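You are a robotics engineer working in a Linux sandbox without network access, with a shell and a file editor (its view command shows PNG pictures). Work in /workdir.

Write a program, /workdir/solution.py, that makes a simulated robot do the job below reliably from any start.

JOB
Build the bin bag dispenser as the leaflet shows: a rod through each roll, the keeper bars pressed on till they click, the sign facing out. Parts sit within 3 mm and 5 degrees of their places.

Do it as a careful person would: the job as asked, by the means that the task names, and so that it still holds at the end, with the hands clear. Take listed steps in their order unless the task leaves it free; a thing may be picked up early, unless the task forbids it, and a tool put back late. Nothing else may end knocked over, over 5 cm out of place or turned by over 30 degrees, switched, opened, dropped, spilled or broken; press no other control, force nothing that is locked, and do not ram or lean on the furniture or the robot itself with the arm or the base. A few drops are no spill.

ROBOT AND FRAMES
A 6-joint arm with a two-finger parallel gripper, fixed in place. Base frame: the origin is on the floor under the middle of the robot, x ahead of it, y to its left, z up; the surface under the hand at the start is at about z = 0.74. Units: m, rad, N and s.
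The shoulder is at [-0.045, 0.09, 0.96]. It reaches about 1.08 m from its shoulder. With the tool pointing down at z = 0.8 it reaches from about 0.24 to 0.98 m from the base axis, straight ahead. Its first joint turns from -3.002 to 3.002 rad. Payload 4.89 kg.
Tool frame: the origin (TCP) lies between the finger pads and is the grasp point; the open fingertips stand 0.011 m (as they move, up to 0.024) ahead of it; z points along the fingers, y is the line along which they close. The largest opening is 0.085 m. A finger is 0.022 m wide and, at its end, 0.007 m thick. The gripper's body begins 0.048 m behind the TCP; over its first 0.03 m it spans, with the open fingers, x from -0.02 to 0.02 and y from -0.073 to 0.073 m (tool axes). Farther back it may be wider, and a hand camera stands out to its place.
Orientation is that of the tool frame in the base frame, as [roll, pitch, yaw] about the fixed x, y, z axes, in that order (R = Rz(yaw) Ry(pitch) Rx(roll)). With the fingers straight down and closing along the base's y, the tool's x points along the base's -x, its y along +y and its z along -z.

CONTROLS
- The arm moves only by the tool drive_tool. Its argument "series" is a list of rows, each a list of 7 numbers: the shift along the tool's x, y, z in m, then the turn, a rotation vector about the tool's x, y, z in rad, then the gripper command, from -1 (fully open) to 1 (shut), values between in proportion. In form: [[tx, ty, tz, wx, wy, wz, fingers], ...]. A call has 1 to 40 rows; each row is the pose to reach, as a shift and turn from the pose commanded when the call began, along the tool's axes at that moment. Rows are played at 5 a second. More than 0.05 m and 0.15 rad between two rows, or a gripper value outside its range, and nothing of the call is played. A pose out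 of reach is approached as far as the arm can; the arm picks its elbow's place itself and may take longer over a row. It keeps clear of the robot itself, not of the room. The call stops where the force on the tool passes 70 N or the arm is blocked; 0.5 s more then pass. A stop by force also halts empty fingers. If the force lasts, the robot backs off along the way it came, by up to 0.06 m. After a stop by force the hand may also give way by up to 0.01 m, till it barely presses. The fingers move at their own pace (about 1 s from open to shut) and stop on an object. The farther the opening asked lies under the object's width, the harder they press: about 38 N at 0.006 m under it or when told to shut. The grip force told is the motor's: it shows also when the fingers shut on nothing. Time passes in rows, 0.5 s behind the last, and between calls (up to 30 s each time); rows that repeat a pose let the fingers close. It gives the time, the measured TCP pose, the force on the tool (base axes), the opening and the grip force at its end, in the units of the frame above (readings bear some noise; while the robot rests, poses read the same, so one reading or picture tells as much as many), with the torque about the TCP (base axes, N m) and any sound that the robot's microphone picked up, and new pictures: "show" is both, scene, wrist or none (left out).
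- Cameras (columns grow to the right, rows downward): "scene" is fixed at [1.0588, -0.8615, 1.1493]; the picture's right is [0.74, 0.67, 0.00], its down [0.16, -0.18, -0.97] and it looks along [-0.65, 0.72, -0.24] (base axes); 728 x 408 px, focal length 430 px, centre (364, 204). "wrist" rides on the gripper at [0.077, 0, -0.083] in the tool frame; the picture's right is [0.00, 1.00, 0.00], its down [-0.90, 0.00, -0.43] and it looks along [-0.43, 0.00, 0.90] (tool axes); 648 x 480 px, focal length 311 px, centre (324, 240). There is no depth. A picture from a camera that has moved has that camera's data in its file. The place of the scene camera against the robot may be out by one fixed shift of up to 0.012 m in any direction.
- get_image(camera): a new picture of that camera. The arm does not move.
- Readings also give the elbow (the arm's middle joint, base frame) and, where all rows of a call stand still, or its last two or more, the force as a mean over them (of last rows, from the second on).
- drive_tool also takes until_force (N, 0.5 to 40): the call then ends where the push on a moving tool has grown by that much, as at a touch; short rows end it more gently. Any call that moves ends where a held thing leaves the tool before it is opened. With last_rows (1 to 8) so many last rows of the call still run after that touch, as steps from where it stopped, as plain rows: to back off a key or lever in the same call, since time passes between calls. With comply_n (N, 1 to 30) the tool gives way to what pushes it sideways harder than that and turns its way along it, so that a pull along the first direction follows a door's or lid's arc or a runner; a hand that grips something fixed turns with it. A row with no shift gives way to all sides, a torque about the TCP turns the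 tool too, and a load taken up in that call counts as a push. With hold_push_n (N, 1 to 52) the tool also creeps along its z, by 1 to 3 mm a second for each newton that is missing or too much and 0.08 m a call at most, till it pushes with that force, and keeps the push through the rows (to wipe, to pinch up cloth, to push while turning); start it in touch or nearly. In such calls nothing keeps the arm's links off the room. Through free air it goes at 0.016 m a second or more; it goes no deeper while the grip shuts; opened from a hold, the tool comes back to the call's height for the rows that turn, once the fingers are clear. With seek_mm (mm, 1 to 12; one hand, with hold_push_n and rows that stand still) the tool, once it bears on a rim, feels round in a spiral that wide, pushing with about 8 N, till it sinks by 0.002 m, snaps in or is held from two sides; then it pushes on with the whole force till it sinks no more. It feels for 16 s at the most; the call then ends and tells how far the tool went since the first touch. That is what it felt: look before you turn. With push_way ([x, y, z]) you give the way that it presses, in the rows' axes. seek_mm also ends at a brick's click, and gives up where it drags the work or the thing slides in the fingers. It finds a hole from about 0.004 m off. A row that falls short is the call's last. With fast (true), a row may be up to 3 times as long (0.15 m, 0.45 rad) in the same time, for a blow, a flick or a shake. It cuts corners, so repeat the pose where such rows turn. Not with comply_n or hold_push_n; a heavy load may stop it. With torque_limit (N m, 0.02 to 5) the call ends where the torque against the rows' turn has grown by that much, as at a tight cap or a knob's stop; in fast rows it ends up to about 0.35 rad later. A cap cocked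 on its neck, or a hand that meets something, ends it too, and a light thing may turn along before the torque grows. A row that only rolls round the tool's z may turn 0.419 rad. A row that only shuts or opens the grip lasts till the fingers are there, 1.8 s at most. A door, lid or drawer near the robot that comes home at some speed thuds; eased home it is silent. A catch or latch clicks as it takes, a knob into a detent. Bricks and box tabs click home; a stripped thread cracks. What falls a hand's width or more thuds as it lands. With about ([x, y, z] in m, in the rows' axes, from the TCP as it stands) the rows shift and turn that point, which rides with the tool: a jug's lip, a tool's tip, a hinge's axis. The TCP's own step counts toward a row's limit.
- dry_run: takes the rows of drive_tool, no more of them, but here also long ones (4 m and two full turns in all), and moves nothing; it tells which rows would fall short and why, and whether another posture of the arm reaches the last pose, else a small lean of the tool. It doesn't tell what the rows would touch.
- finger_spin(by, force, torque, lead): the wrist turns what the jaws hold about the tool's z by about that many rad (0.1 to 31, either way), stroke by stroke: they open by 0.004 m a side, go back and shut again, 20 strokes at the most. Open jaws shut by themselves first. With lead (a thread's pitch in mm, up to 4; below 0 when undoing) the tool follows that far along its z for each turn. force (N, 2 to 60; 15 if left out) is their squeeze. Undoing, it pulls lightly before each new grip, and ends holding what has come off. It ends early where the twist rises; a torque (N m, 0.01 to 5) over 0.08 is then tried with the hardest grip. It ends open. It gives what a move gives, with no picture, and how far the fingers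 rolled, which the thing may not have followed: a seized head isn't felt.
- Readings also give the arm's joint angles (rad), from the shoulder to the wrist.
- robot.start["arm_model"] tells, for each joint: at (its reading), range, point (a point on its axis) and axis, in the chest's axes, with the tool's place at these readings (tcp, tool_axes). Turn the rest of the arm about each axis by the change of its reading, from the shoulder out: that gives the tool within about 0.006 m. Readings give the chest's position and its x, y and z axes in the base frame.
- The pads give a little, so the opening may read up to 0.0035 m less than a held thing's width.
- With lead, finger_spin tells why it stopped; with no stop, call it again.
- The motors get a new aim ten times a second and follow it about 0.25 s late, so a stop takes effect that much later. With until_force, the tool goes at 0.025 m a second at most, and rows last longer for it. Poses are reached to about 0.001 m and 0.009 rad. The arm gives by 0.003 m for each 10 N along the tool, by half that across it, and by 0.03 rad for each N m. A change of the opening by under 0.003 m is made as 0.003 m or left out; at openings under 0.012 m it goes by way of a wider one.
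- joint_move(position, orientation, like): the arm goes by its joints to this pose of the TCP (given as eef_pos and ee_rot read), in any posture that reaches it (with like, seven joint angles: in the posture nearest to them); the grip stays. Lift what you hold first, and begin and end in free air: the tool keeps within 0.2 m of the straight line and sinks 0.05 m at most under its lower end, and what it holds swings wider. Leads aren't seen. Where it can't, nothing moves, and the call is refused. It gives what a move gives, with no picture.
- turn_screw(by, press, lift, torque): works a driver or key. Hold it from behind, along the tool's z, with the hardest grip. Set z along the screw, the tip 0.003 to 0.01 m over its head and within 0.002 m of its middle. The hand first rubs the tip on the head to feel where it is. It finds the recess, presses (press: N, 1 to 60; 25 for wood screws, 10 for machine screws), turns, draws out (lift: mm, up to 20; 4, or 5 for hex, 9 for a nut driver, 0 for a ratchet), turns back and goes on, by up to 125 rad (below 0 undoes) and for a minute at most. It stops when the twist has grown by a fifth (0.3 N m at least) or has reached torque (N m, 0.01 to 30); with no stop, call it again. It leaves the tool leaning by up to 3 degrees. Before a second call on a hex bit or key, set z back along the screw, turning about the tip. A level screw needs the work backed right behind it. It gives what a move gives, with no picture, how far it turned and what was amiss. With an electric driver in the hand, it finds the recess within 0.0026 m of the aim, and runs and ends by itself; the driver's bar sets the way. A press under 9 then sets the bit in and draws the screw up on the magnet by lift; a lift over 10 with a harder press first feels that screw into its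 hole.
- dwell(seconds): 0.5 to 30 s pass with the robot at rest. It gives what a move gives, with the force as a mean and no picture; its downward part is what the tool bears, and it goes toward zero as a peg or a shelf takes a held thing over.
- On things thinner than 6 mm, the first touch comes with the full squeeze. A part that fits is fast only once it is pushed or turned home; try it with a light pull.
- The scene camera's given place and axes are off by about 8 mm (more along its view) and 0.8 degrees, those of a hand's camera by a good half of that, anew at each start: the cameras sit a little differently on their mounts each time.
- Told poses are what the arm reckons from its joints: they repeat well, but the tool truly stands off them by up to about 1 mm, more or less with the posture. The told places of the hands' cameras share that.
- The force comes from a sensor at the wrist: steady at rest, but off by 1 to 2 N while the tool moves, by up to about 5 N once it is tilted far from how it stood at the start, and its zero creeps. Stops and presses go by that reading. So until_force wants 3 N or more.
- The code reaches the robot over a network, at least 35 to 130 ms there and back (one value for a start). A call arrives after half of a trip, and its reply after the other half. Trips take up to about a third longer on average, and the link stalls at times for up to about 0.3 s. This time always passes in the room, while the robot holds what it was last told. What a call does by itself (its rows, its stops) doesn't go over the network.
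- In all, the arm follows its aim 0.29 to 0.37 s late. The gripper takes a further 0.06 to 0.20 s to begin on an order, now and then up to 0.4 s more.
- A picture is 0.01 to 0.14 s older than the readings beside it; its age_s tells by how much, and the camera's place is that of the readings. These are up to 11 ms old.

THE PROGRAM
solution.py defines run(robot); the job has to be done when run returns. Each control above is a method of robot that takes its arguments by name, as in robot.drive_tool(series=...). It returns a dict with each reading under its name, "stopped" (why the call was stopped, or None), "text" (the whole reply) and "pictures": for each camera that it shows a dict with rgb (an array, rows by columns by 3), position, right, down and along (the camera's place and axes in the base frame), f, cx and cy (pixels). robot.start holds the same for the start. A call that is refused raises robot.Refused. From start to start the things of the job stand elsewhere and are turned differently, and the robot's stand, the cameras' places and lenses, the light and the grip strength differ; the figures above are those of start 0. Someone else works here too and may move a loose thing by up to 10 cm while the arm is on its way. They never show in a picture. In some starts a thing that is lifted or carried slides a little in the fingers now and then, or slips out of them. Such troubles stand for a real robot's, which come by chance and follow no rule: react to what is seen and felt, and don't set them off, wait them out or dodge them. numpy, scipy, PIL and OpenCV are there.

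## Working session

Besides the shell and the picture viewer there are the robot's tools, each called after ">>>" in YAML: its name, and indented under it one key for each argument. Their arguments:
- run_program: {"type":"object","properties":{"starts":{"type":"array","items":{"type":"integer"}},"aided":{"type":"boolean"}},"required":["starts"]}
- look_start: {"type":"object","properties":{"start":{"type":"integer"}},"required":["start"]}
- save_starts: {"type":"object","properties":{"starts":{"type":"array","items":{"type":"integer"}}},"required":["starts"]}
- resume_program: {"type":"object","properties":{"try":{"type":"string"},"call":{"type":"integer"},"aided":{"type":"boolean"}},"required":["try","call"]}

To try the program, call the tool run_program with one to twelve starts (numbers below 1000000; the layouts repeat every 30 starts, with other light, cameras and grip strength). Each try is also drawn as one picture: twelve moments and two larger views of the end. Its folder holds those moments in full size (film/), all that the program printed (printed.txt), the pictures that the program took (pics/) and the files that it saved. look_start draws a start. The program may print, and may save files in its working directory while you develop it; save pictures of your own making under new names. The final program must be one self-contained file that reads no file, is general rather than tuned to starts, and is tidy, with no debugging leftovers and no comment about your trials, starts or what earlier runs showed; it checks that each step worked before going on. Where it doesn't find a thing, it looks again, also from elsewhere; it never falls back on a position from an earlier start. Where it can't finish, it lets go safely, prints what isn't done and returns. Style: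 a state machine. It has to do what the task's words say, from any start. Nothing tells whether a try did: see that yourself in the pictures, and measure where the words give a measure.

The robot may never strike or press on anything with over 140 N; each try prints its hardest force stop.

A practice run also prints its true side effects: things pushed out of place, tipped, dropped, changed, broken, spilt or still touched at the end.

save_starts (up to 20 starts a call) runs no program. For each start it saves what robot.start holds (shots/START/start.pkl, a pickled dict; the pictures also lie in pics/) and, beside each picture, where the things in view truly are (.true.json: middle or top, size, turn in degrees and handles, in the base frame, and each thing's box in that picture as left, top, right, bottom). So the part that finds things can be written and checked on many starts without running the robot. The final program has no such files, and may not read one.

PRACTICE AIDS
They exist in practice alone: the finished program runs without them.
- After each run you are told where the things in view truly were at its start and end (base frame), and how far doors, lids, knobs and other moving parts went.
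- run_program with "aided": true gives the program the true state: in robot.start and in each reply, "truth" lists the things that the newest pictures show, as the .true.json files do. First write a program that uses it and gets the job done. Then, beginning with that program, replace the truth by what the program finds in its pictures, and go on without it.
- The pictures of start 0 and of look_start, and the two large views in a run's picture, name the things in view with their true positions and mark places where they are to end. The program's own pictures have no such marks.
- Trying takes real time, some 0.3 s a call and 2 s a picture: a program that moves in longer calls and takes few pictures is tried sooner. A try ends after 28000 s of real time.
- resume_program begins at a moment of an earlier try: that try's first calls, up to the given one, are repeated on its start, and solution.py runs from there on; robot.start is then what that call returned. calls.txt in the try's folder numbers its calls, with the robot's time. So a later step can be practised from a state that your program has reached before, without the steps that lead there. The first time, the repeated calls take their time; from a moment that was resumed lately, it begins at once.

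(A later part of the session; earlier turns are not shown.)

```bash
cd /workdir; cat src/h_job.py
```

```text
# ---------------------------------------------------------------- the job

class State(Enum):
    SURVEY = "find the parts"
    PLATE = "stand a side plate in its channel"
    LAY = "lay a roll in the rack"
    THREAD = "thread a rod into the roll"
    CENTRE = "push the rod through the roll"
    HANG = "hang the roll in its notches"
    KEEPER = "press a keeper bar on"
    SIGN = "stand the sign in its slot"
    UPEND = "stand a fallen part on its end"
    SHELVE = "put the sign back in the rack"
    INSPECT = "check the dispenser"
    RECOVER = "get clear and look again"
    END = "end"


class Job(Worker):
    """The state machine. Each state does one step, checks it, and returns the state that follows."""

    ATTEMPTS = 7

    def __init__(self, robot):
        super().__init__(robot)
        self.done = set()
        self.surveyed = False
        self.kept = None         # a part that has stayed in the hand through one setback

    def run(self):
        handlers = {State.SURVEY: self.survey, State.PLATE: self.fit_plate, State.LAY: self.lay_roll,
                    State.THREAD: self.thread_rod, State.CENTRE: self.centre_rod, State.HANG: self.hang_roll,
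                    State.KEEPER: self.press_keeper, State.SIGN: self.fit_sign, State.UPEND: self.upend,
                    State.SHELVE: self.shelve, State.INSPECT: self.inspect, State.RECOVER: self.recover}
        visits, state = Counter(), self.next_state()
        while state is not State.END:
            step = state, len(self.done)
            visits[step] += 1
            if visits[step] > self.ATTEMPTS * (2 if state is State.RECOVER else 1):
                break
            try:
                state = handlers[state]()
            except Setback as setback:
                print(f"Setback while trying to {state.value}: {setback}.")
                state = State.RECOVER
        self.finish()

    def next_state(self):
        """The leaflet's first step that is not done."""
        bench = self.bench
        if not self.surveyed:
            return State.SURVEY
        if self.first_open(bench.plates):
            return State.PLATE
        if roll := self.first_open(bench.rolls):
            rod = self.rod_in(roll)
            if rod and abs(rod.local.p[1]) < 0.0012 and not rod.tumbled:
                return State.HANG
            if roll.carrier is not bench.rack or abs(roll.local.p[1]) > 0.035 and not self.pilot.load:
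                return State.LAY
            return State.CENTRE if rod else State.THREAD
        if self.first_open(bench.keepers):
            return State.KEEPER
        return State.INSPECT if bench.sign in self.done else State.SIGN

    def first_open(self, parts):
        return next((part for part in parts if part not in self.done), None)

    def rod_in(self, roll):
        return next((rod for rod in self.bench.rods if rod.carrier is roll and not rod.lost), None)

    # ------------------------------------------------------------ survey

    def survey(self):
        bench, pilot = self.bench, self.pilot
        for azimuths, middle, reach in ((FAN, FAN_MIDDLE, FAN_REACH), (WIDE_FAN, (0.15, 0.0), 1.0)):
            shots = self.scan(azimuths)
            pilot.camera.learn_grey([picture for picture, _ in shots])
            if bench.find(self.views(shots), bench.base, middle, reach, slack=3.0):
                self.calibrate(shots)
                views = self.views(shots)
                for thing in bench.parts:
                    if thing.lost:
                        bench.find(views, thing, middle, reach)
                bench.calibrate(views, WIDE[1:], View.of_fingers(shots, pilot.camera))
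            if not any(thing.lost for thing in bench.parts if thing is not bench.leaflet):
                self.surveyed = True
                return self.next_state()
        raise Setback("not seen: " + ", ".join(thing.name for thing in bench.parts if thing.lost))

    def calibrate(self, shots):
        """Adds pictures of the base from several sides, and finds from them how the camera sits on its mount."""
        bench, pilot, found = self.bench, self.pilot, self.bench.base.pose
        centre = bench.base.centre
        poses = [pilot.aimed_at(centre, distance, heading_of(centre) + swing, lean)
                 for swing, distance, lean in ((1.5, 0.40, 0.0), (0.0, 0.38, 0.25), (-1.5, 0.40, -0.25), (-2.5, 0.42, -0.1))]
        shots += self.shots_from([pose.at_height(max(pose.p[2], TABLE_Z + 0.3)) for pose in poses])
        views = self.views(shots)
        for fingers in (View.of_fingers(shots, pilot.camera), None):
            bench.calibrate(views, (20, 14, 11) + WIDE, fingers)
            if sum(bench.borne_out([view], bench.base) for view in views[-4:]) >= 3:
                pilot.camera.mask_margin = 3
                return
            pilot.camera.error, bench.base.pose = Pose(), found
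        raise Setback("the pictures of the base do not agree")

    # ------------------------------------------------------------ side plates, keeper bars and the sign

    def free_channels(self):
        taken = [np.sign(plate.local.p[0]) for plate in self.bench.plates if plate in self.done]
        return [side * CHANNEL_X for side in BOTH_WAYS if side not in taken]

    def bare_plate(self):
        bench = self.bench
        return next(p for p in bench.plates if not any(k.carrier is p for k in bench.keepers if k in self.done))

    def places(self, part):
        """The (cost, pose) pairs of where a flat part may end."""
        base = self.bench.base.pose
        if part is self.bench.sign:
            return [(0, base @ flat(0, SIGN_SLOT_Y, FLOOR, math.pi / 2))]
        if part in self.bench.plates:
            poses = [base @ flat(x, 0, FLOOR) for x in self.free_channels()]
        else:
            plate = self.bare_plate().pose
            poses = [Pose(plate @ (0, 0, PLATE_H - KEEPER_SKIRT), upright(plate).R)]
        return [(0, turned_round(pose, way)) for pose, way in product(poses, BOTH_WAYS)]

    def edge_grip(self, part, places):
        """The least trouble with which a flat part goes from its upper edge to one of the places, and that grip."""
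        aside, depth = {"side plate": (0.036, 0.022), "keeper bar": (0.036, 0.0115), "sign": (0.0, 0.010)}[part.name]
        top, grips = part.pose @ Pose((0, 0, part.shape.hi[2])), []
        for way, lean, end in product(BOTH_WAYS, np.arange(-4, 5) * 0.15, (-1, 1)[:1 + bool(aside)]):
            pose = straddle(top, end * way * aside, depth - 0.008 * abs(lean), part.width, way, lean)
            cost = 3 * max(abs(lean), math.acos(np.clip(-pose.R[2, 2], -1, 1))) + 3 * (end > 0)
            grips.append((cost, Grip(pose, part.width + 0.016)))
        return self.best_grip(part, grips, lambda in_hand: self.choose_place(in_hand, places, part.width + 0.01, [part])[0])

    def fetch_flat(self, part):
        """Takes a flat part by its upper edge; tells whether it can be had so."""
        if self.pilot.load:
            return abs(part.local.R[1, 0]) > 0.9 and part.local.R[2, 2] < 0
        if part is self.bench.sign:
            if abs(part.pose.R[2, 0]) > 0.4:
                return False
            self.read_sign()
        elif part in self.bench.keepers and part.tumbled:
            self.read_keeper(part)
        else:
            self.locate(part)
        _, grip = self.edge_grip(part, self.places(part))
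        if grip:
            self.take(part, grip)
        return grip is not None

    def insert(self, holder, places, entry, force):
        """Pushes the held part down into or onto its holder, which it enters by `entry`."""
        arm, part = self.arm, self.pilot.load
        opening, heights = self.spanned(part) + 0.01, (entry + 0.1, entry + 0.012)
        tight = part is self.bench.sign and holder is self.bench.base
        for nudge in (0, 0, 0.0015, -0.0015):
            goal = self.bring(holder, places, opening, heights)
            place, goal = goal @ part.local, goal.moved(nudge * part.pose.R[:, 0 if part.on_end or tight else 1])
            if tight:
                goal = self.hook_in(goal, entry)
            else:
                arm.move(raised(goal, entry + 0.004))
            arm.sounds.clear()
            arm.feel(raised(goal, -0.01 - 0.0003 * force), force, 0.0025)
            if self.clicked() or self.is_down(place, entry):
                self.let_go(holder, opening, place)
                return
            arm.move(raised(arm.aim, entry), 0.008)
            heights = heights[-1:]
        raise Setback(f"the {part.name} does not go home")

    def hook_in(self, goal, entry):
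        """Dips a corner of the held part into its slot and slides it to the slot's end, so that the other one fits.

        Returns the tool pose that then puts the part home.
        """
        arm, in_hand = self.arm, self.pilot.load.local
        place = goal @ in_hand

        def dipped(shift, height, dip=0.06):
            return place @ Pose((0, shift, height), turn((-dip, 0, 0))) @ in_hand.inv()

        arm.move(dipped(-0.003, entry + 0.009))
        if not arm.feel(dipped(-0.003, entry - 0.002), 5, 0.002):
            return goal
        arm.feel(dipped(0.0015, entry - 0.002), 3.5, 0.0005)
        shift = (place.inv() @ arm.aim @ in_hand).p[1]
        arm.feel(dipped(shift, entry - 0.004, 0), 8, 0.001)
        return dipped(min(shift, 0.001), 0, 0)

    def is_down(self, place, entry):
        """Tells whether the held part has sunk to its place, both by the hand's height and as it is seen."""
        part = self.pilot.load
        view = self.pilot.look()
        middle = (part.centre - place @ part.shape.middle)[2]
        self.measure_load(view)
        return middle < 0.36 * entry and (part.pose @ part.shape.corners - place @ part.shape.corners)[:, 2].max() < 0.55 * entry

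    def clicked(self):
        return any(word in sound for sound in self.arm.sounds for word in ("snap", "click"))

    def seated(self, part):
        """Looks at a flat part on the base from the side, and tells whether all of it is in the nearest of its places."""
        bench = self.bench
        face = -part.pose.R[:, 0] * (part.local.p[0] * part.local.R[0, 0] / CHANNEL_X or 1.0)
        view = self.locate(part, heading_of(-face), 0.3, face if part in bench.plates else self.near_face(part))
        fit([view], bench.scene, [Freedom(part, SUNK, Pose(part.centre, part.pose.R))], WIDE)
        corners = part.pose @ part.shape.corners
        off, place = min(((np.abs(corners - place @ part.shape.corners).max(), place) for _, place in self.places(part)),
                         key=lambda entry: entry[0])
        if off < 0.0035 and bench.borne_out([view], part):
            part.pose = place
            self.done.add(part)
        return part in self.done

    def fit_plate(self):
        base, plate = self.bench.base, self.first_open(self.bench.plates)
        if plate.carrier is not base or not self.seated(plate):
            if not self.fetch_flat(plate):
                return State.UPEND
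            self.insert(base, lambda: self.places(plate), CHANNEL_TOP - FLOOR, 14)
        return self.next_state()

    def press_keeper(self):
        keeper, plate = self.first_open(self.bench.keepers), self.bare_plate()
        if not self.pilot.load:
            self.locate(plate, self.bench.base.pose.yaw + math.pi / 2)
        if not self.fetch_flat(keeper):
            return State.UPEND
        self.insert(plate, lambda: self.places(keeper), KEEPER_SKIRT, 30)
        for along in (0, 0.07, -0.07):
            if not self.clicked():
                self.push_down(keeper, along, 35)
        if not self.clicked():
            raise Setback("the keeper bar did not click")
        self.done.add(keeper)
        return self.next_state()

    def read_keeper(self, keeper):
        """Locates a keeper bar that has tumbled and finds its groove; if none shows, it lies on it."""
        def merit(pose):
            keeper.pose = pose
            return max(0.2 * pose.R[2, 2], *(view.groove(keeper, self.bench.scene) for view in views))

        across = upright(keeper.pose)
        views = [self.locate(keeper, across.yaw, 0.26, way * across.R[:, 0]) for way in BOTH_WAYS]
        keeper.pose = max([keeper.flipped(0, quarter * math.pi / 2, 0) for quarter in range(4)], key=merit)
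        keeper.tumbled = False

    def push_down(self, part, along, force):
        """Presses on the top of a part with the shut fingertips."""
        top = part.pose @ Pose((0, 0, part.shape.hi[2]))
        _, pose = cheapest([(0, straddle(top, along, 0, 0, way)) for way in BOTH_WAYS],
                           lambda pose: self.pilot.trouble([pose, raised(pose, 0.03)], 0, [part]))
        if pose is None:
            raise Setback(f"there is no room to press on the {part.name}")
        self.pilot.travel(self.above(pose, 0.03), 0.0)
        self.arm.move(raised(pose, 0.012))
        self.arm.feel(raised(pose, -0.006 - 0.0003 * force), force, 0.0025)
        self.withdraw()

    def fit_sign(self):
        base, sign = self.bench.base, self.bench.sign
        if sign.carrier is base and sign.tumbled:
            self.read_sign()
        if sign.carrier is not base or not self.seated(sign):
            if not self.fetch_flat(sign):
                return State.SHELVE if sign.on_end and not self.pilot.load else State.UPEND
            self.insert(base, lambda: self.places(sign), SIGN_SLOT_TOP - FLOOR, 12)
        return self.next_state()

    def read_sign(self):
        """Locates the sign and makes sure on which of its faces, and which way up, its print is."""
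        sign = self.bench.sign
        for _ in range(2):
            view = self.locate(sign, heading_of(sign.pose.R[:, 0]), 0.3, -sign.pose.R[:, 0])
            for _ in range(2):
                if view.blue_field(sign, self.bench.scene) > 0.08:
                    sign.tumbled = False
                    return
                sign.pose = sign.flipped(math.pi, 0, 0)
            sign.pose = sign.flipped(0, 0, math.pi)
        raise Setback("the print on the sign cannot be made out")

    # ------------------------------------------------------------ flat parts that have fallen over

    @staticmethod
    def end_grips(part):
        """Leaning grips towards an end of a flat part, across whichever of its faces the fingers can get at."""
        grips = []
        for quarter, way, lean, aside, bite in product(range(4), BOTH_WAYS, (0.6, 0.45, 0.3, -0.6), (0.036, 0.054),
                                                       (0.014, 0.009, 0.0052, 0.004, 0.0032)):
            frame = tilted(Pose(part.centre, part.pose.R), quarter * math.pi / 2)
            width, height = 2 * part.shape.half[[2, 0] if quarter % 2 else [0, 2]]
            pose = straddle(frame @ Pose((0, 0, height / 2 - bite + 0.0115 * math.sin(abs(lean)))),
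                            -np.sign(lean) * way * aside, 0, width, way, lean)
            cost = 2 * abs(lean - 0.55) + 20 * aside + 1500 * max(0, 0.006 - bite) - 100 * bite + 3 * (1 - frame.R[2, 2])
< truncated lines 305-318 >
...      holder, floor, top = bench.rack, RACK_FLOOR, RIB_TOP
            slots = (-RACK_PITCH, 0) if part is bench.sign else (-RACK_PITCH / 2,)
        for x, yaw, way in product(slots, np.arange(0, 4, 1 if part in bench.keepers else 2) * math.pi / 2, BOTH_WAYS):
            stand = flat(x, 0, floor + part.shape.hi[1], yaw) @ Pose(R=turn((way * math.pi / 2, 0, 0)))
            stand, troubles = stand @ Pose(-part.shape.middle), []
            part.pose = holder.pose @ stand
            for _ in range(1 + (part is bench.sign)):
                troubles.append(min(self.edge_grip(part, onward)[0], 30))
                part.pose = part.flipped(0, math.pi, 0)
            stands.append((sum(troubles), stand))
        part.local = before
        return holder, top - floor, stands

    def upend(self):
        """Stands a flat part on its end, where the fingers can change their grip for one on its upper edge."""
        bench = self.bench
        part = self.first_open([*bench.plates, *bench.keepers, bench.sign])
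        holder, entry, stands = self.stands(part)

        def places():
            return [(cost, holder.pose @ stand) for cost, stand in stands]

        def onward(in_hand):
            return self.choose_place(in_hand, places(), part.width_along(in_hand.R[1]) + 0.01, [part])[0]

        if not self.pilot.load:
            self.take(part, self.choose_grip(part, self.end_grips(part), onward))
        self.insert(holder, places, entry, 10 if part in bench.plates else 5)
        part.put_on(bench.astray)
        return self.next_state()

    def shelves(self):
        return [(0, turned_round(self.bench.rack.pose @ flat(x, 0, RACK_FLOOR), way))
                for x, way in product((-RACK_PITCH, 0), BOTH_WAYS)]

    def shelve(self):
        """Turns the sign from its end onto its lower edge, as its slot has no room for a hand that leans."""
        bench, sign = self.bench, self.bench.sign
        _, grip = self.edge_grip(sign, self.shelves())
        if grip is None:
            return State.UPEND
        self.take(sign, grip)
        self.insert(bench.rack, self.shelves, RIB_TOP - RACK_FLOOR, 5)
        sign.put_on(bench.astray)
        return self.next_state()

    # ------------------------------------------------------------ rolls and rods

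    def roll_grips(self, roll, opening, depth):
        """Slanting grips near the top of a standing roll, or grips from above on a lying one."""
        if not roll.on_end:
            return [(3 * abs(lean) + 3 * abs(tilt),
                     Grip(straddle(upright(roll.pose), 0, depth, roll.width, way, lean, tilt), opening))
                    for way, lean, tilt in product(BOTH_WAYS, (0, 0.2, -0.2, 0.4, -0.4), (0, 0.35, -0.35))]
        frame = Pose(roll.centre, STANDING.R)
        return [(3 * abs(lean - 0.72) + 0.3 * (way < 0) + 40 * (0.032 - below),
                 Grip(straddle(frame, below - ROLL_HALF, 0.014, roll.width, way, way * lean, tilt), opening))
                for way, lean, below, tilt in product(BOTH_WAYS, (0.6, 0.72, 0.85, 1.0), (0.032, 0.022),
                                                      np.radians(np.arange(0, 360, 10)))]

    @staticmethod
    def towards_hand(in_hand):
        """A round part's pose in the hand, turned about its own axis so that its z axis is on the hand's side."""
        return upright(in_hand, -UP)

    def fetch_roll(self, roll, places, openings, depth):
        """Takes a roll with a grip that suits the places; `openings` are those for taking it and for letting go."""
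        @lru_cache(None)
        def onward(key):
            in_hand = Pose(key[:3], np.reshape(key[3:], (3, 3)))
            return self.choose_place(in_hand, places(), openings[1], self.bench.group(roll))[0]

        def key_of(in_hand):
            pose = self.towards_hand(in_hand)
            return tuple(np.r_[pose.p, pose.R.ravel()].round(3) + 0.0)

        self.take(roll, self.choose_grip(roll, self.roll_grips(roll, openings[0], depth), lambda p: onward(key_of(p))))

    def lay_roll(self):
        bench, arm, roll = self.bench, self.arm, self.first_open(self.bench.rolls)

        def places():
            return [(2 * abs(tilt) + 30 * abs(shift),
                     turned_round(tilted(bench.rack.pose @ Pose((-RACK_PITCH / 2, shift, CRADLE_Z)), tilt), way))
                    for way, tilt, shift in product(BOTH_WAYS, (0, 0.25, -0.25, 0.5, -0.5), (0, 0.02, -0.02))]

        if not self.pilot.load:
            self.locate(roll, distance=0.4)
            self.fetch_roll(roll, places, (0.07, 0.062), 0.012)
        roll.local = self.towards_hand(roll.local)
        goal = self.bring(bench.rack, places, 0.062, (0.14,))
        self.pilot.travel(self.above(goal, 0.035))
        arm.feel(raised(goal, -0.008), 4.5)
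        self.pilot.track()
        lying = bench.rack.pose.inv() @ roll.pose
        way = lying.R[1, 1]
        self.let_go(bench.rack, 0.062, turned_round(bench.rack.pose @ flat(-RACK_PITCH / 2, lying.p[1], CRADLE_Z), way))
        self.locate(roll)
        return self.next_state()

    def choose_stroke(self, roll, in_hand, ignore):
        """The side and tilt from which the held rod goes best into the roll.

        Returns the trouble and a frame in the roll's mouth whose y axis points into the bore.
        """
        def trouble(mouth):
            poses = [mouth @ Pose((0, depth - ROD_HALF, 0)) @ in_hand.inv() for depth in (-0.02, 0.06, 0.11, 0.135)]
            return self.pilot.trouble(poses + [raised(poses[0], 0.04), raised(poses[-1], 0.03)], 0.02, ignore)

        mouths = [(1.5 * abs(tilt), tilted(turned_round(upright(roll.pose), way), tilt) @ Pose((0, -ROLL_HALF, 0)))
                  for way, tilt in product(BOTH_WAYS, np.radians(np.arange(-50, 51, 10)))]
        return cheapest(mouths, trouble)

    def fetch_rod(self, roll):
        """Takes a rod with the hand leaning along it, so that the hand stays clear of the roll at the end."""
        bench = self.bench
        rods = [rod for rod in bench.rods if rod.known and not rod.threaded]
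        rods.sort(key=lambda rod: rod.carrier is not bench.astray)
        if not rods:
            raise Setback("there is no rod to be had")
        self.locate(bench.root(rods[0]))
        _, lean = min((self.choose_stroke(roll, straddle(Pose(), -0.036, 0.008, 2 * ROD_R, 1, lean).inv(), [roll])[0]
                       + 5 * (0.52 - lean), lean) for lean in (0.52, 0.44))

        def trouble(choice):
            rod, grip = choice
            return self.pilot.trouble([raised(grip.pose, height) for height in (0, 0.03, HOVER)], grip.opening, [rod])

        choices = [(2 * abs(tilt) + 250 * (0.01 - depth) + 6 * (depth < 0.004),
                    (rod, Grip(straddle(upright(rod.pose), -way * 0.036, depth, rod.width, way, lean, tilt), 0.022)))
                   for rod, way, depth, tilt in product(rods, BOTH_WAYS, (0.01, 0.008, 0.006, 0.004, 0.002),
                                                        (0, 0.12, -0.12, 0.35, -0.35, 0.6, -0.6))
                   if bench.root(rod) is bench.root(rods[0])]
        _, choice = cheapest(choices, trouble)
        if choice is None:
            raise Setback("there is no room to take a rod")
        self.take(*choice)

    def thread_rod(self):
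        bench, arm, roll = self.bench, self.arm, self.first_open(self.bench.rolls)
        if not self.pilot.load:
            self.fetch_rod(roll)
        rod = self.pilot.load
        rod.local = self.towards_hand(turned_round(rod.local, -rod.local.R[0, 1]))
        self.locate(roll)
        _, mouth = self.choose_stroke(roll, rod.local, [roll, rod])
        if mouth is None:
            raise Setback("there is no room to thread the rod")

        def inside(depth):
            return mouth @ Pose((0, depth - ROD_HALF, 0)) @ rod.local.inv()

        self.pilot.travel(inside(-0.02))
        for depth in (-0.014, -0.008):
            arm.move(inside(depth))
            view = self.look()
            self.measure_load(view)
        if evidence([view], bench.scene, roll).colour < 0.4:
            raise Setback(f"the {roll.name} is not in front of the rod")
        arm.move(inside(-0.005))
        rod.berths[1:] = [(roll, roll.pose.inv() @ upright(Pose(roll.centre, mouth.R)) @ Pose((0, 0, -ROLL_SAG)))]
        for depth in (0.025, 0.06):
            if not arm.feel(inside(depth), 6) or self.pushed_along(roll, depth * mouth.R[:, 1]):
                arm.move(inside(-0.02), 0.01)
                raise Setback("the rod missed the bore")
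        goal = inside(0.135)
        arm.feel(goal, 8)
        rod.put_on(roll, upright(mouth).moved(arm.aim.p - goal.p) @ Pose((0, 0.135 - ROD_HALF, -ROLL_SAG)))
        rod.tumbled = False
        arm.grip(0.022)
        self.withdraw()
        return self.next_state()

    def pushed_along(self, roll, most):
        """Tells whether a new view shows the roll shifted by up to so much, rather than where it was."""
        def merit(share):
            roll.pose = before.moved(share * most)
            fit([view], self.bench.scene, [Freedom(roll, (0.001, 0.001, 0.001, 0, 0, 0))], FINE)
            return sum(evidence([view], self.bench.scene, roll)) + 0.3 * (share == 0)

        view, before = self.pilot.look(), roll.pose
        share = max((0, 0.5, 0.75, 1), key=merit)
        roll.pose = before.moved(share * most)
        return share > 0

    def centre_rod(self):
        """Pushes the rod to the middle of its roll; from both ends if it is not known how far it sticks out."""
        roll = self.first_open(self.bench.rolls)
        rod = self.rod_in(roll)
        first = math.copysign(1, rod.local.p[1])
        for side in (first, -first)[:1 + rod.tumbled]:
            self.locate(roll)
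            self.push_rod(roll, rod, side)
        rod.tumbled = False
        return self.next_state()

    def push_rod(self, roll, rod, side):
        """Pushes an end of the rod with the edge of the shut fingers, till it is where a centred rod would end."""
        arm, pilot = self.arm, self.pilot

        def centred():
            return upright(turned_round(roll.pose, side)) @ Pose((0, 0, -ROLL_SAG))

        def touching(offset, way, tilt):
            return straddle(centred(), ROD_HALF + FINGER_HALF + offset, 0.01, 0, way, 0, tilt)

        def trouble(stroke):
            start = touching(*stroke)
            return pilot.trouble([start, raised(start, 0.04), touching(0, *stroke[1:])], 0, [rod])

        out, margins = max(side * rod.local.p[1], 0), (0.06, 0.04, 0.025, 0.012)[0 if rod.tumbled else 2:]
        _, stroke = cheapest([(2 * abs(tilt) + (way < 0) - 100 * margin, (out + margin, way, tilt))
                              for margin, way, tilt in product(margins, BOTH_WAYS, (0, 0.3, -0.3, 0.6, -0.6))], trouble)
        if stroke is None:
            raise Setback("there is no room to push the rod")
        pilot.travel(self.above(touching(*stroke), 0.04), 0.0)
        if not arm.feel(touching(*stroke), 4):
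            rod.pose, rod.tumbled = centred() @ Pose((0, stroke[0], 0)), True
            raise Setback("the rod sticks out farther than was thought")
        for offset in (0.006, 0):
            free = arm.feel(touching(offset, *stroke[1:]), 8)
            seen = self.bench.confirm([self.look()], roll)
            rod.pose = centred() @ Pose((0, (centred().inv() @ arm.pose.p)[1] - ROD_HALF - FINGER_HALF, 0))
            if not (free and seen):
                raise Setback(f"the rod does not slide through the {roll.name}")
        arm.move(touching(0.008, *stroke[1:]), rest=0)
        self.withdraw()

    def hang_roll(self):
        bench, arm, roll = self.bench, self.arm, self.first_open(self.bench.rolls)
        rod, notch = self.rod_in(roll), NOTCH_PITCH * (1 - bench.rolls.index(roll))

        def places():
            return [(0, turned_round(bench.base.pose @ flat(0, notch, ROD_Z, math.pi / 2), way)) for way in BOTH_WAYS]

        if not self.pilot.load:
            self.locate(roll)
            self.fetch_roll(roll, places, (0.062, 0.058), 0.009)
        roll.local, rod.pose = self.towards_hand(roll.local), rod.pose
        clear = FLOOR + PLATE_H + ROD_R + ROLL_SAG - ROD_Z
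        goal = self.bring(bench.base, places, 0.058, (clear + 0.1, clear + 0.04))
        arm.move(raised(goal, clear + 0.005))
        if not arm.feel(raised(goal, 0.001), 5):
            raise Setback("the rod does not go into its notches")
        if arm.feel(raised(goal, -ROLL_SAG - 0.008), 4, 0.002):
            bench.lose(rod)
            raise Setback(f"there is no rod in the {roll.name}")
        place, offset = goal @ roll.local, rod.local.p[1]
        self.let_go(bench.base, 0.058, place.moved(-UP * ROLL_SAG))
        rod.pose = place @ Pose((0, offset, 0))
        self.locate(roll, place.yaw if abs(wrap(place.yaw - heading_of(place.p))) < 2 else place.yaw + math.pi)
        if abs(roll.local.p[0]) < 0.0013:
            self.done.add(roll)
        return self.next_state()

    # ------------------------------------------------------------ checking, recovering and ending

    def inspect(self):
        bench = self.bench
        views = [self.locate(bench.base, bench.base.pose.yaw + swing) for swing in (math.pi / 2, 0)]
        for part in list(self.done):
            if evidence(views, bench.scene, part, slack=2.0).sides < 0.45:
                self.done.discard(part)
        return State.END

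    def recover(self):
        """Draws the hand back, sets down a part that it cannot go on with, and looks for what is lost."""
        bench, arm, load = self.bench, self.arm, self.pilot.load
        if load and not self.holds(load):
            self.pilot.track()
            bench.lose(load)
        if not self.pilot.load and arm.asked == 0:
            arm.grip(min(arm.opening + 0.01, Arm.FULL_OPENING))
        if arm.pose.p[2] < TABLE_Z + 0.18:
            self.withdraw()
        if self.pilot.load and (load is self.kept or not bench.confirm_held(self.pilot.look(), load)):
            self.put_back()
        self.kept = self.pilot.load
        for thing in bench.parts if self.surveyed else ():
            if thing.lost and thing is not bench.leaflet:
                self.seek(thing)
        return self.next_state()

    def finish(self):
        """Leaves the hand empty, open and high up, and says what is not done."""
        bench, pilot = self.bench, self.pilot
        try:
            if pilot.load and self.holds(pilot.load):
                self.put_back()
            pilot.travel(pilot.kinematics.drawn_in(self.arm.aim.at_height(TABLE_Z + 0.35)), Arm.FULL_OPENING)
        except Setback as setback:
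            print(f"The hand is not clear: {setback}.")
        missing = [part.name for part in (*bench.plates, *bench.rolls, *bench.keepers, bench.sign) if part not in self.done]
        print("Not done: " + ", ".join(missing) + "." if missing else "The dispenser is built.")


def run(robot):
    Job(robot).run()
```

```bash
cd /workdir; cat src/g_worker.py src/f_pilot.py
```

```text
# ---------------------------------------------------------------- handling parts

Grip = namedtuple("Grip", "pose opening")

BOTH_WAYS = (1, -1)
HOVER = 0.06
FAN, WIDE_FAN = (5, 30, 55, 80), (-70, -45, -20, 5, 30, 55, 80, 105, 130)
FAN_MIDDLE, FAN_REACH = (0.42, 0.45), 0.62


def turned_round(pose, way):
    return pose @ flat(0, 0, 0, 0 if way > 0 else math.pi)


def tilted(pose, tilt):
    return pose @ Pose(R=turn((0, tilt, 0)))


def near(a, b):
    return np.linalg.norm(a.p - b.p) < 0.008 and abs(a.R[:, 1] @ b.R[:, 1]) > 0.998


class Worker:
    """Finds, takes, carries and lets go of parts."""

    def __init__(self, robot):
        self.bench = Bench()
        self.pilot = Pilot(robot, self.bench)
        self.arm = self.pilot.arm

    # ------------------------------------------------------------ looking

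    def scan(self, azimuths):
        """Pictures of the table from two rings of places round the robot."""
        poses = [Pose(level(azimuth) * radius + UP * (TABLE_Z + rise), hand_axes(azimuth, lean))
                 for way, radius, rise, lean in ((1, 0.54, 0.45, -0.15), (-1, 0.74, 0.42, 0.3))
                 for azimuth in np.radians(azimuths[::way])]
        return self.shots_from(poses)

    def shots_from(self, poses):
        return [(self.arm.picture(), self.arm.opening) for _ in self.pilot.tour(map(self.pilot.kinematics.drawn_in, poses))]

    def views(self, shots):
        return [View(picture, opening, self.pilot.camera) for picture, opening in shots]

    def seek(self, thing):
        """Looks for a lost thing round its last place, then all over the table."""
        find = self.bench.find_again if thing.width else self.bench.find
        centre = thing.centre
        for distance, reach in ((0.4, 0.22), (0.52, 0.4)):
            views = [self.pilot.look() for _ in self.pilot.tour(self.pilot.ring(centre, distance))]
            if len(views) > 1 and find(views, thing, centre, reach):
                return
        find(self.views(self.scan(FAN)), thing, FAN_MIDDLE, FAN_REACH)

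    def look(self):
        """A new view; gives up the step if it shows that something on the table has been moved."""
        view = self.pilot.look()
        gone = self.bench.gone(view)
        for thing in gone:
            self.bench.lose(thing)
        if gone:
            raise Setback("no longer in its place: " + ", ".join(thing.name for thing in gone))
        return view

    def locate(self, part, heading=None, distance=0.34, side=None):
        """Looks at a part from above and takes its place from the view, which it returns."""
        bench = self.bench
        if not part.known:
            raise Setback(f"the {part.name} has not been found")
        if side is None and part.on_end and not part.round:
            side = self.near_face(part)
        chain = dict.fromkeys([bench.root(part), part])
        missing, facing = None, heading_of(part.centre) if heading is None else heading
        for _ in islice(self.pilot.tour(self.pilot.viewpoints(part, distance, facing, side)), 2):
            view = self.look()
            missing = next((p for p in chain if not bench.confirm([view], p)), None)
            if missing is None:
                return view
        if missing is None:
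            raise Setback(f"there is no way to look at the {part.name}")
        bench.lose(missing)
        raise Setback(f"the {missing.name} is not where it was")

    def near_face(self, part):
        """The normal of the face that a flat part turns to the robot."""
        return part.pose.R[:, 0] * math.copysign(1, (vec(0.3, 0.3, 1.0) - part.centre) @ part.pose.R[:, 0])

    # ------------------------------------------------------------ taking

    def best_grip(self, part, grips, onward):
        """The grip that is easiest both to take and, by `onward(part in hand)`, to go on with, after its trouble."""
        def trouble(grip):
            in_hand, group = grip.pose.inv() @ part.pose, self.bench.group(part)
            own = self.pilot.trouble([raised(grip.pose, height) for height in (0, 0.015, 0.03)], grip.opening, group)
            if own < math.inf:
                own = max(own, self.pilot.trouble([grip.pose], part.width_along(in_hand.R[1]), group))
            return own + onward(in_hand) if own < math.inf else own

        return cheapest([(cost, grip) for cost, grip in grips if grip.pose.R[2, 2] < -0.25], trouble)

    def choose_grip(self, part, grips, onward):
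        _, grip = self.best_grip(part, grips, onward)
        if grip is None:
            raise Setback(f"there is no room to take the {part.name}")
        return grip

    def above(self, pose, height):
        return self.pilot.kinematics.drawn_in(raised(pose, height))

    def hover(self, part, grip):
        """Brings the open hand over a part, and makes sure that the part has not been moved meanwhile."""
        bench, located = self.bench, part.pose
        for second_try in (False, True):
            self.pilot.travel(self.above(grip.pose, HOVER), grip.opening)
            view = self.look()
            root = bench.root(part)
            sharp = bench.confirm([view], root) if root in bench.rods else bench.confirm_as_one(view, root)
            seen = evidence([view], bench.scene, part, slack=4.0)
            if seen.colour > 0.5 and (second_try or sharp and seen.sides > 0.4) and near(part.pose, located):
                return
            self.locate(part)
            if not near(part.pose, located):
                break
        raise Setback(f"the {part.name} is not under the hand")

    def grasp(self, part, grip):
        """Comes down on a part that has been located and shuts the fingers on it."""
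        arm, on_part = self.arm, part.pose.inv() @ grip.pose
        self.hover(part, grip)
        goal = grip.pose.moved((part.pose @ on_part).p - grip.pose.p) if part.round else part.pose @ on_part
        arm.move(raised(goal, 0.03))
        if not arm.feel(goal, 7):
            raise Setback(f"the fingers met something on the way down to the {part.name}")
        arm.grip(0.0)
        self.pilot.track()
        if not self.holds(part):
            raise Setback(f"the fingers did not shut on the {part.name}")

    def take(self, part, grip):
        self.grasp(part, grip)
        part.berths = [(part.carrier, part.local)]
        part.put_on(self.bench.hand)
        part.local = self.squared(part)
        self.withdraw()
        self.measure_load(self.pilot.look())

    @staticmethod
    def squared(part):
        """The pose of a part in the hand once the pads have lined it up between them."""
        R, middle = part.local.R, part.shape.middle
        grip_point = vec(middle[0], part.local.inv().p[1], middle[2])
        for axis in [1] if part.round else np.argsort(np.abs(R[1]))[:2]:
            R = turn(np.cross(R[:, axis], unit(R[:, axis] * (1, 0, 1)))) @ R
        return Pose((part.local @ grip_point) * (1, 0, 1) - R @ grip_point, R)

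    def spanned(self, part):
        """The width of a part between the pads."""
        return part.width_along(self.bench.hand.pose.R[:, 1] @ part.pose.R)

    def holds(self, part):
        return -0.0036 < self.arm.opening - self.spanned(part) < 0.003

    def measure_load(self, view):
        """Takes from the view how the held part sits in the fingers."""
        part = self.pilot.load
        if not self.holds(part):
            raise Setback(f"the {part.name} has slipped out")
        if not self.bench.confirm_held(view, part):
            raise Setback(f"the {part.name} sits askew in the fingers")

    # ------------------------------------------------------------ putting down

    def choose_place(self, in_hand, places, opening, ignore):
        """Of (cost, pose) pairs for a held part, the one that is easiest for the hand, with its trouble."""
        def trouble(place):
            tool = place @ in_hand.inv()
            return self.pilot.trouble([tool, raised(tool, 0.015), raised(tool, 0.035)], opening, ignore)

        return cheapest(places, trouble)

    def bring(self, holder, places, opening, heights):
        """Brings the held part over its place on the holder, looking at both from each of the heights.

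        `places` gives the (cost, pose) pairs to choose from. Returns the tool pose that puts the part there.
        """
        bench, part, root = self.bench, self.pilot.load, self.bench.root(holder)
        for _ in range(3):
            _, place = self.choose_place(part.local, places(), opening, bench.group(part))
            if place is None or not holder.known:
                raise Setback(f"there is no room to put the {part.name} down")
            on_holder = holder.pose.inv() @ place
            part.berths[1:] = [(holder, on_holder)]
            for height in heights:
                self.pilot.travel(self.above(holder.pose @ on_holder @ part.local.inv(), height))
                view, before = self.pilot.look(), holder.centre
                self.measure_load(view)
                if not bench.confirm_as_one(view, root) or np.linalg.norm(holder.centre - before) > 0.01:
                    self.locate(root)
                    break
            else:
                return holder.pose @ on_holder @ part.local.inv()
        raise Setback(f"the {holder.name} cannot be made out under the {part.name}")

    def let_go(self, carrier, opening, pose=None):
        """Opens the fingers and draws them clear; the part is then on the carrier."""
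        self.pilot.track()
        self.pilot.load.put_on(carrier, pose)
        self.arm.grip(opening)
        self.withdraw()

    def withdraw(self):
        here = self.arm.aim
        self.arm.move(raised(here, 0.03), 0.012, rest=0)
        self.arm.move(self.above(here, HOVER))
        self.pilot.track()

    def put_back(self):
        """Sets the held part down by feel where it was taken from; where it then lies has to be seen."""
        part = self.pilot.load
        (carrier, local), opening = part.berths[0], self.spanned(part) + 0.01
        tilts = np.radians(np.arange(0, 360, 15)) if part.round else [0]
        places = [(0, tilted(carrier.pose @ local, tilt)) for tilt in tilts]
        _, place = self.choose_place(part.local, places, opening, self.bench.group(part))
        goal = (place or carrier.pose @ local) @ part.local.inv()
        self.pilot.travel(self.above(goal, 0.05))
        self.arm.feel(raised(goal, -0.004), 5)
        self.let_go(carrier, opening, carrier.pose @ local)
        self.bench.lose(part)


# ---------------------------------------------------------------- getting about

def straddle(frame, along, depth, width, way, lean=0.0, tilt=0.0):
    """A tool pose across a long part, the fingertips `depth` past a point of the frame's y axis.

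    The hand faces along `way` times that axis, leans along it and tilts about it.
    """
    R = frame.R @ turn((0, tilt, 0)) @ hand_axes(way * math.pi / 2, lean)
    return Pose(frame @ (0, along, 0) + R[:, 2] * (depth - tips_ahead(width)), R)


def raised(pose, height):
    """The pose drawn back upwards, in the plane between the fingers."""
    closing = pose.R[:, 1]
    return pose.moved(height * unit(UP - closing * closing[2]))


def cheapest(options, trouble):
    """Of (cost, choice) pairs, the least sum of cost and trouble, with its choice."""
    best = math.inf, None
    for cost, choice in sorted(options, key=lambda option: option[0]):
        if cost >= best[0]:
            break
        best = min(best, (cost + trouble(choice), choice), key=lambda option: option[0])
    return best


class Pilot:
    """Chooses and drives ways for the hand that keep it, and what it holds, clear of the known things."""

    CRUISE = 0.185       # on long ways nothing hangs lower than this over the table

    def __init__(self, robot, bench):
        self.arm, self.bench, self.kinematics = Arm(robot), bench, Kinematics(robot.start)
        self.camera = Camera(self.arm.picture(), self.arm.pose)
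        self.track()

    def track(self, pose=None):
        """Puts the model of the hand where the hand is, or at a pose that is being weighed."""
        self.bench.hand.pose = pose or self.arm.pose

    def look(self):
        view = View(self.arm.picture(), self.arm.opening, self.camera)
        self.arm.pose = view.told @ self.camera.mount.inv()
        self.track()
        return view

    def room(self, pose, opening, limit, ignore=(), floor=0.0):
        """The clearance of the arm, the hand and its load at this pose, as far as it is under `limit`."""
        hand, radius = self.bench.hand, self.kinematics.LINK_RADIUS
        hand.shape = hand_shape(round(opening * 1000))
        self.track(pose)
        scene = [p for p in self.bench.scene if p not in ignore]
        moving, links = [hand] + [p for p in scene if p.goes_with(hand)], self.kinematics.links(pose)
        lowest = min(links[:, 2].min() - radius, *((p.pose @ p.shape.corners)[:, 2].min() for p in moving))
        room = min(limit, lowest - self.bench.table.pose.p[2] - floor)
        for thing in scene:
            if room > -0.002 and thing not in moving:
                give = ROLL_SAG if thing.round and thing.carrier is self.bench.base else 0.0     # a hung roll swings
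                room = min(room, thing.shape.gap(thing.pose.inv() @ links, room + radius) - radius,
                           *(p.gap(thing, room) + give for p in moving))
        self.track()
        return room

    def trouble(self, poses, opening, ignore=()):
        """How awkward these poses are: 0 where they are roomy and easy to reach, infinite where they cannot be."""
        spare = min(self.kinematics.spare(pose) for pose in poses)
        room = 0.008
        for pose in poses:
            if spare < 0 or (room := self.room(pose, opening, room, ignore)) < -0.001:
                return math.inf
        return 2 * max(0.0, 1 - spare / 0.025) + 5 * (1 - room / 0.008) ** 2

    def route(self, goal, opening):
        """Poses along the first clear way to the goal: the direct one if it is near, else up, across and down."""
        here, kin = self.arm.aim, self.kinematics
        spare = min(0.0, kin.spare(here), kin.spare(goal)) - 0.004
        rises = [None] * int(distances(here, goal)[0] < 0.2) + [0.2, 0.24, 0.29, 0.35, 0.42]
        for margin, rise in product((0.01, 0.002), rises):
            tight = [min(margin, self.room(pose, opening, 0.02) - 0.002) for pose in (here, goal)]
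            if rise is None:
                legs = [(kin.sweep(here, goal), min(tight), 0.0)]
            else:
                tops = [max(p.p[2], TABLE_Z + rise) for p in (here, goal)]
                up, down = ([kin.drawn_in(p.at_height(z)) for z in (min(p.p[2] + 0.05, top), top)]
                            for p, top in zip((here, goal), tops))
                legs = [(straight(here, up[0]), tight[0], 0.0), (straight(*up), tight[0], 0.0),
                        (kin.sweep(up[1], down[1]), margin + 0.002, self.CRUISE - 0.012),
                        (straight(down[1], down[0]), tight[1], 0.0), (straight(down[0], goal), tight[1], 0.0)]
            if all(kin.spare(pose) > spare and self.room(pose, opening, need, floor=floor) >= need - 1e-9
                   for way, need, floor in legs for pose in steps(way, 0.02)):
                return [pose for way, _, _ in legs if sum(distances(way(0), way(1))) > 1e-4 for pose in steps(way)]
        return None

    def travel(self, goal, opening=None):
        """Goes to a pose in free air, changing the opening of an empty hand on the way."""
        if opening is not None:
            self.arm.asked = opening
        route = self.route(goal, max(self.arm.opening, self.arm.asked))
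        if route is None:
            raise Setback("there is no clear way for the hand")
        if not self.arm.follow(route or [goal]):
            raise Setback("the arm was held up on its way")
        self.track()

    def aimed_at(self, point, distance, heading, lean):
        """The tool pose that shows the point in the part of the picture that the fingers leave free."""
        R = hand_axes(heading, lean)
        eye = point - distance * R @ self.camera.mount.R @ unit((0, -0.3, 1))
        return Pose(eye - R @ self.camera.mount.p, R)

    def ring(self, point, distance):
        """Up to four poses that show a point from different sides."""
        def clear(pose):
            return self.kinematics.spare(pose) > 0.005 and self.room(pose, Arm.FULL_OPENING, 0.03) > 0.025

        poses = []
        for swing in (-1.5, 0.0, 1.5, math.pi):
            slants = ((heading_of(point) + swing, 0.35), (heading_of(point) + swing + math.pi, -0.65),
                      (heading_of(point) + swing, 0.1), (heading_of(point) + swing + math.pi, -0.4))
            choices = (self.kinematics.drawn_in(self.aimed_at(point, distance, *slant)) for slant in slants)
            poses.append(next(filter(clear, choices), None))
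        return [pose for pose in poses if pose]

    def viewpoints(self, part, distance, heading, side=None):
        """Poses from which the part can be seen, the best first.

        `heading` is the way to face if possible, and `side` a direction from the part in which the eye should be.
        """
        opening = self.arm.opening if self.load else Arm.FULL_OPENING
        clear, ranked = self.camera.beside_hand(opening), []
        points = part.pose @ part.shape.probes[::max(1, len(part.shape.probes) // 60)]
        slants = [(1, lean) for lean in (-0.75, -0.15, 0.05, 0.25, 0.45)]
        if side is not None:
            slants += product((1, 0.75), (-1.0, -0.55, 0.7))
        for swing, (share, lean) in product(np.radians(np.arange(-180, 180, 30)), slants):
            pose = self.aimed_at(part.centre, share * distance, heading + swing, lean)
            eye = pose @ self.camera.mount @ self.camera.error
            if self.kinematics.spare(pose) < 0.01 or self.room(pose, opening, 0.03) < 0.025:
                continue
            lengths = np.linalg.norm(points - eye.p, axis=1)
            self.track(pose)
            hidden = cast([p for p in self.bench.scene if not p.goes_with(part)], eye.p,
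                          (points - eye.p) / lengths[:, None])[0] < lengths - 0.02
            self.track()
            seen = View.sample(clear, self.camera.project(eye.inv() @ points)[0][None])[0] * ~hidden
            merit = 4 * seen.mean() - 0.4 * abs(swing) - abs(lean + 0.1) + share
            if side is not None:
                merit += 10 * min(0.5, unit(eye.p - part.centre) @ side)
            ranked.append((merit, heading + swing, pose))
        chosen = []
        for _, facing, pose in sorted(ranked, key=lambda entry: -entry[0]):
            if all(abs(wrap(facing - other)) > 1.0 for other, _ in chosen):
                chosen.append((facing, pose))
        return [pose for _, pose in chosen]

    def tour(self, poses):
        """Goes to each of the poses to which there is a way, an empty hand wide open, and yields there."""
        for pose in poses:
            if self.route(pose, self.arm.opening if self.load else Arm.FULL_OPENING) is not None:
                self.travel(pose, None if self.load else Arm.FULL_OPENING)
                yield pose

    @property
    def load(self):
        return next((part for part in self.bench.parts if part.carrier is self.bench.hand), None)

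    @property
    def heading(self):
        return heading_of(-self.arm.pose.R[:, 0])
```

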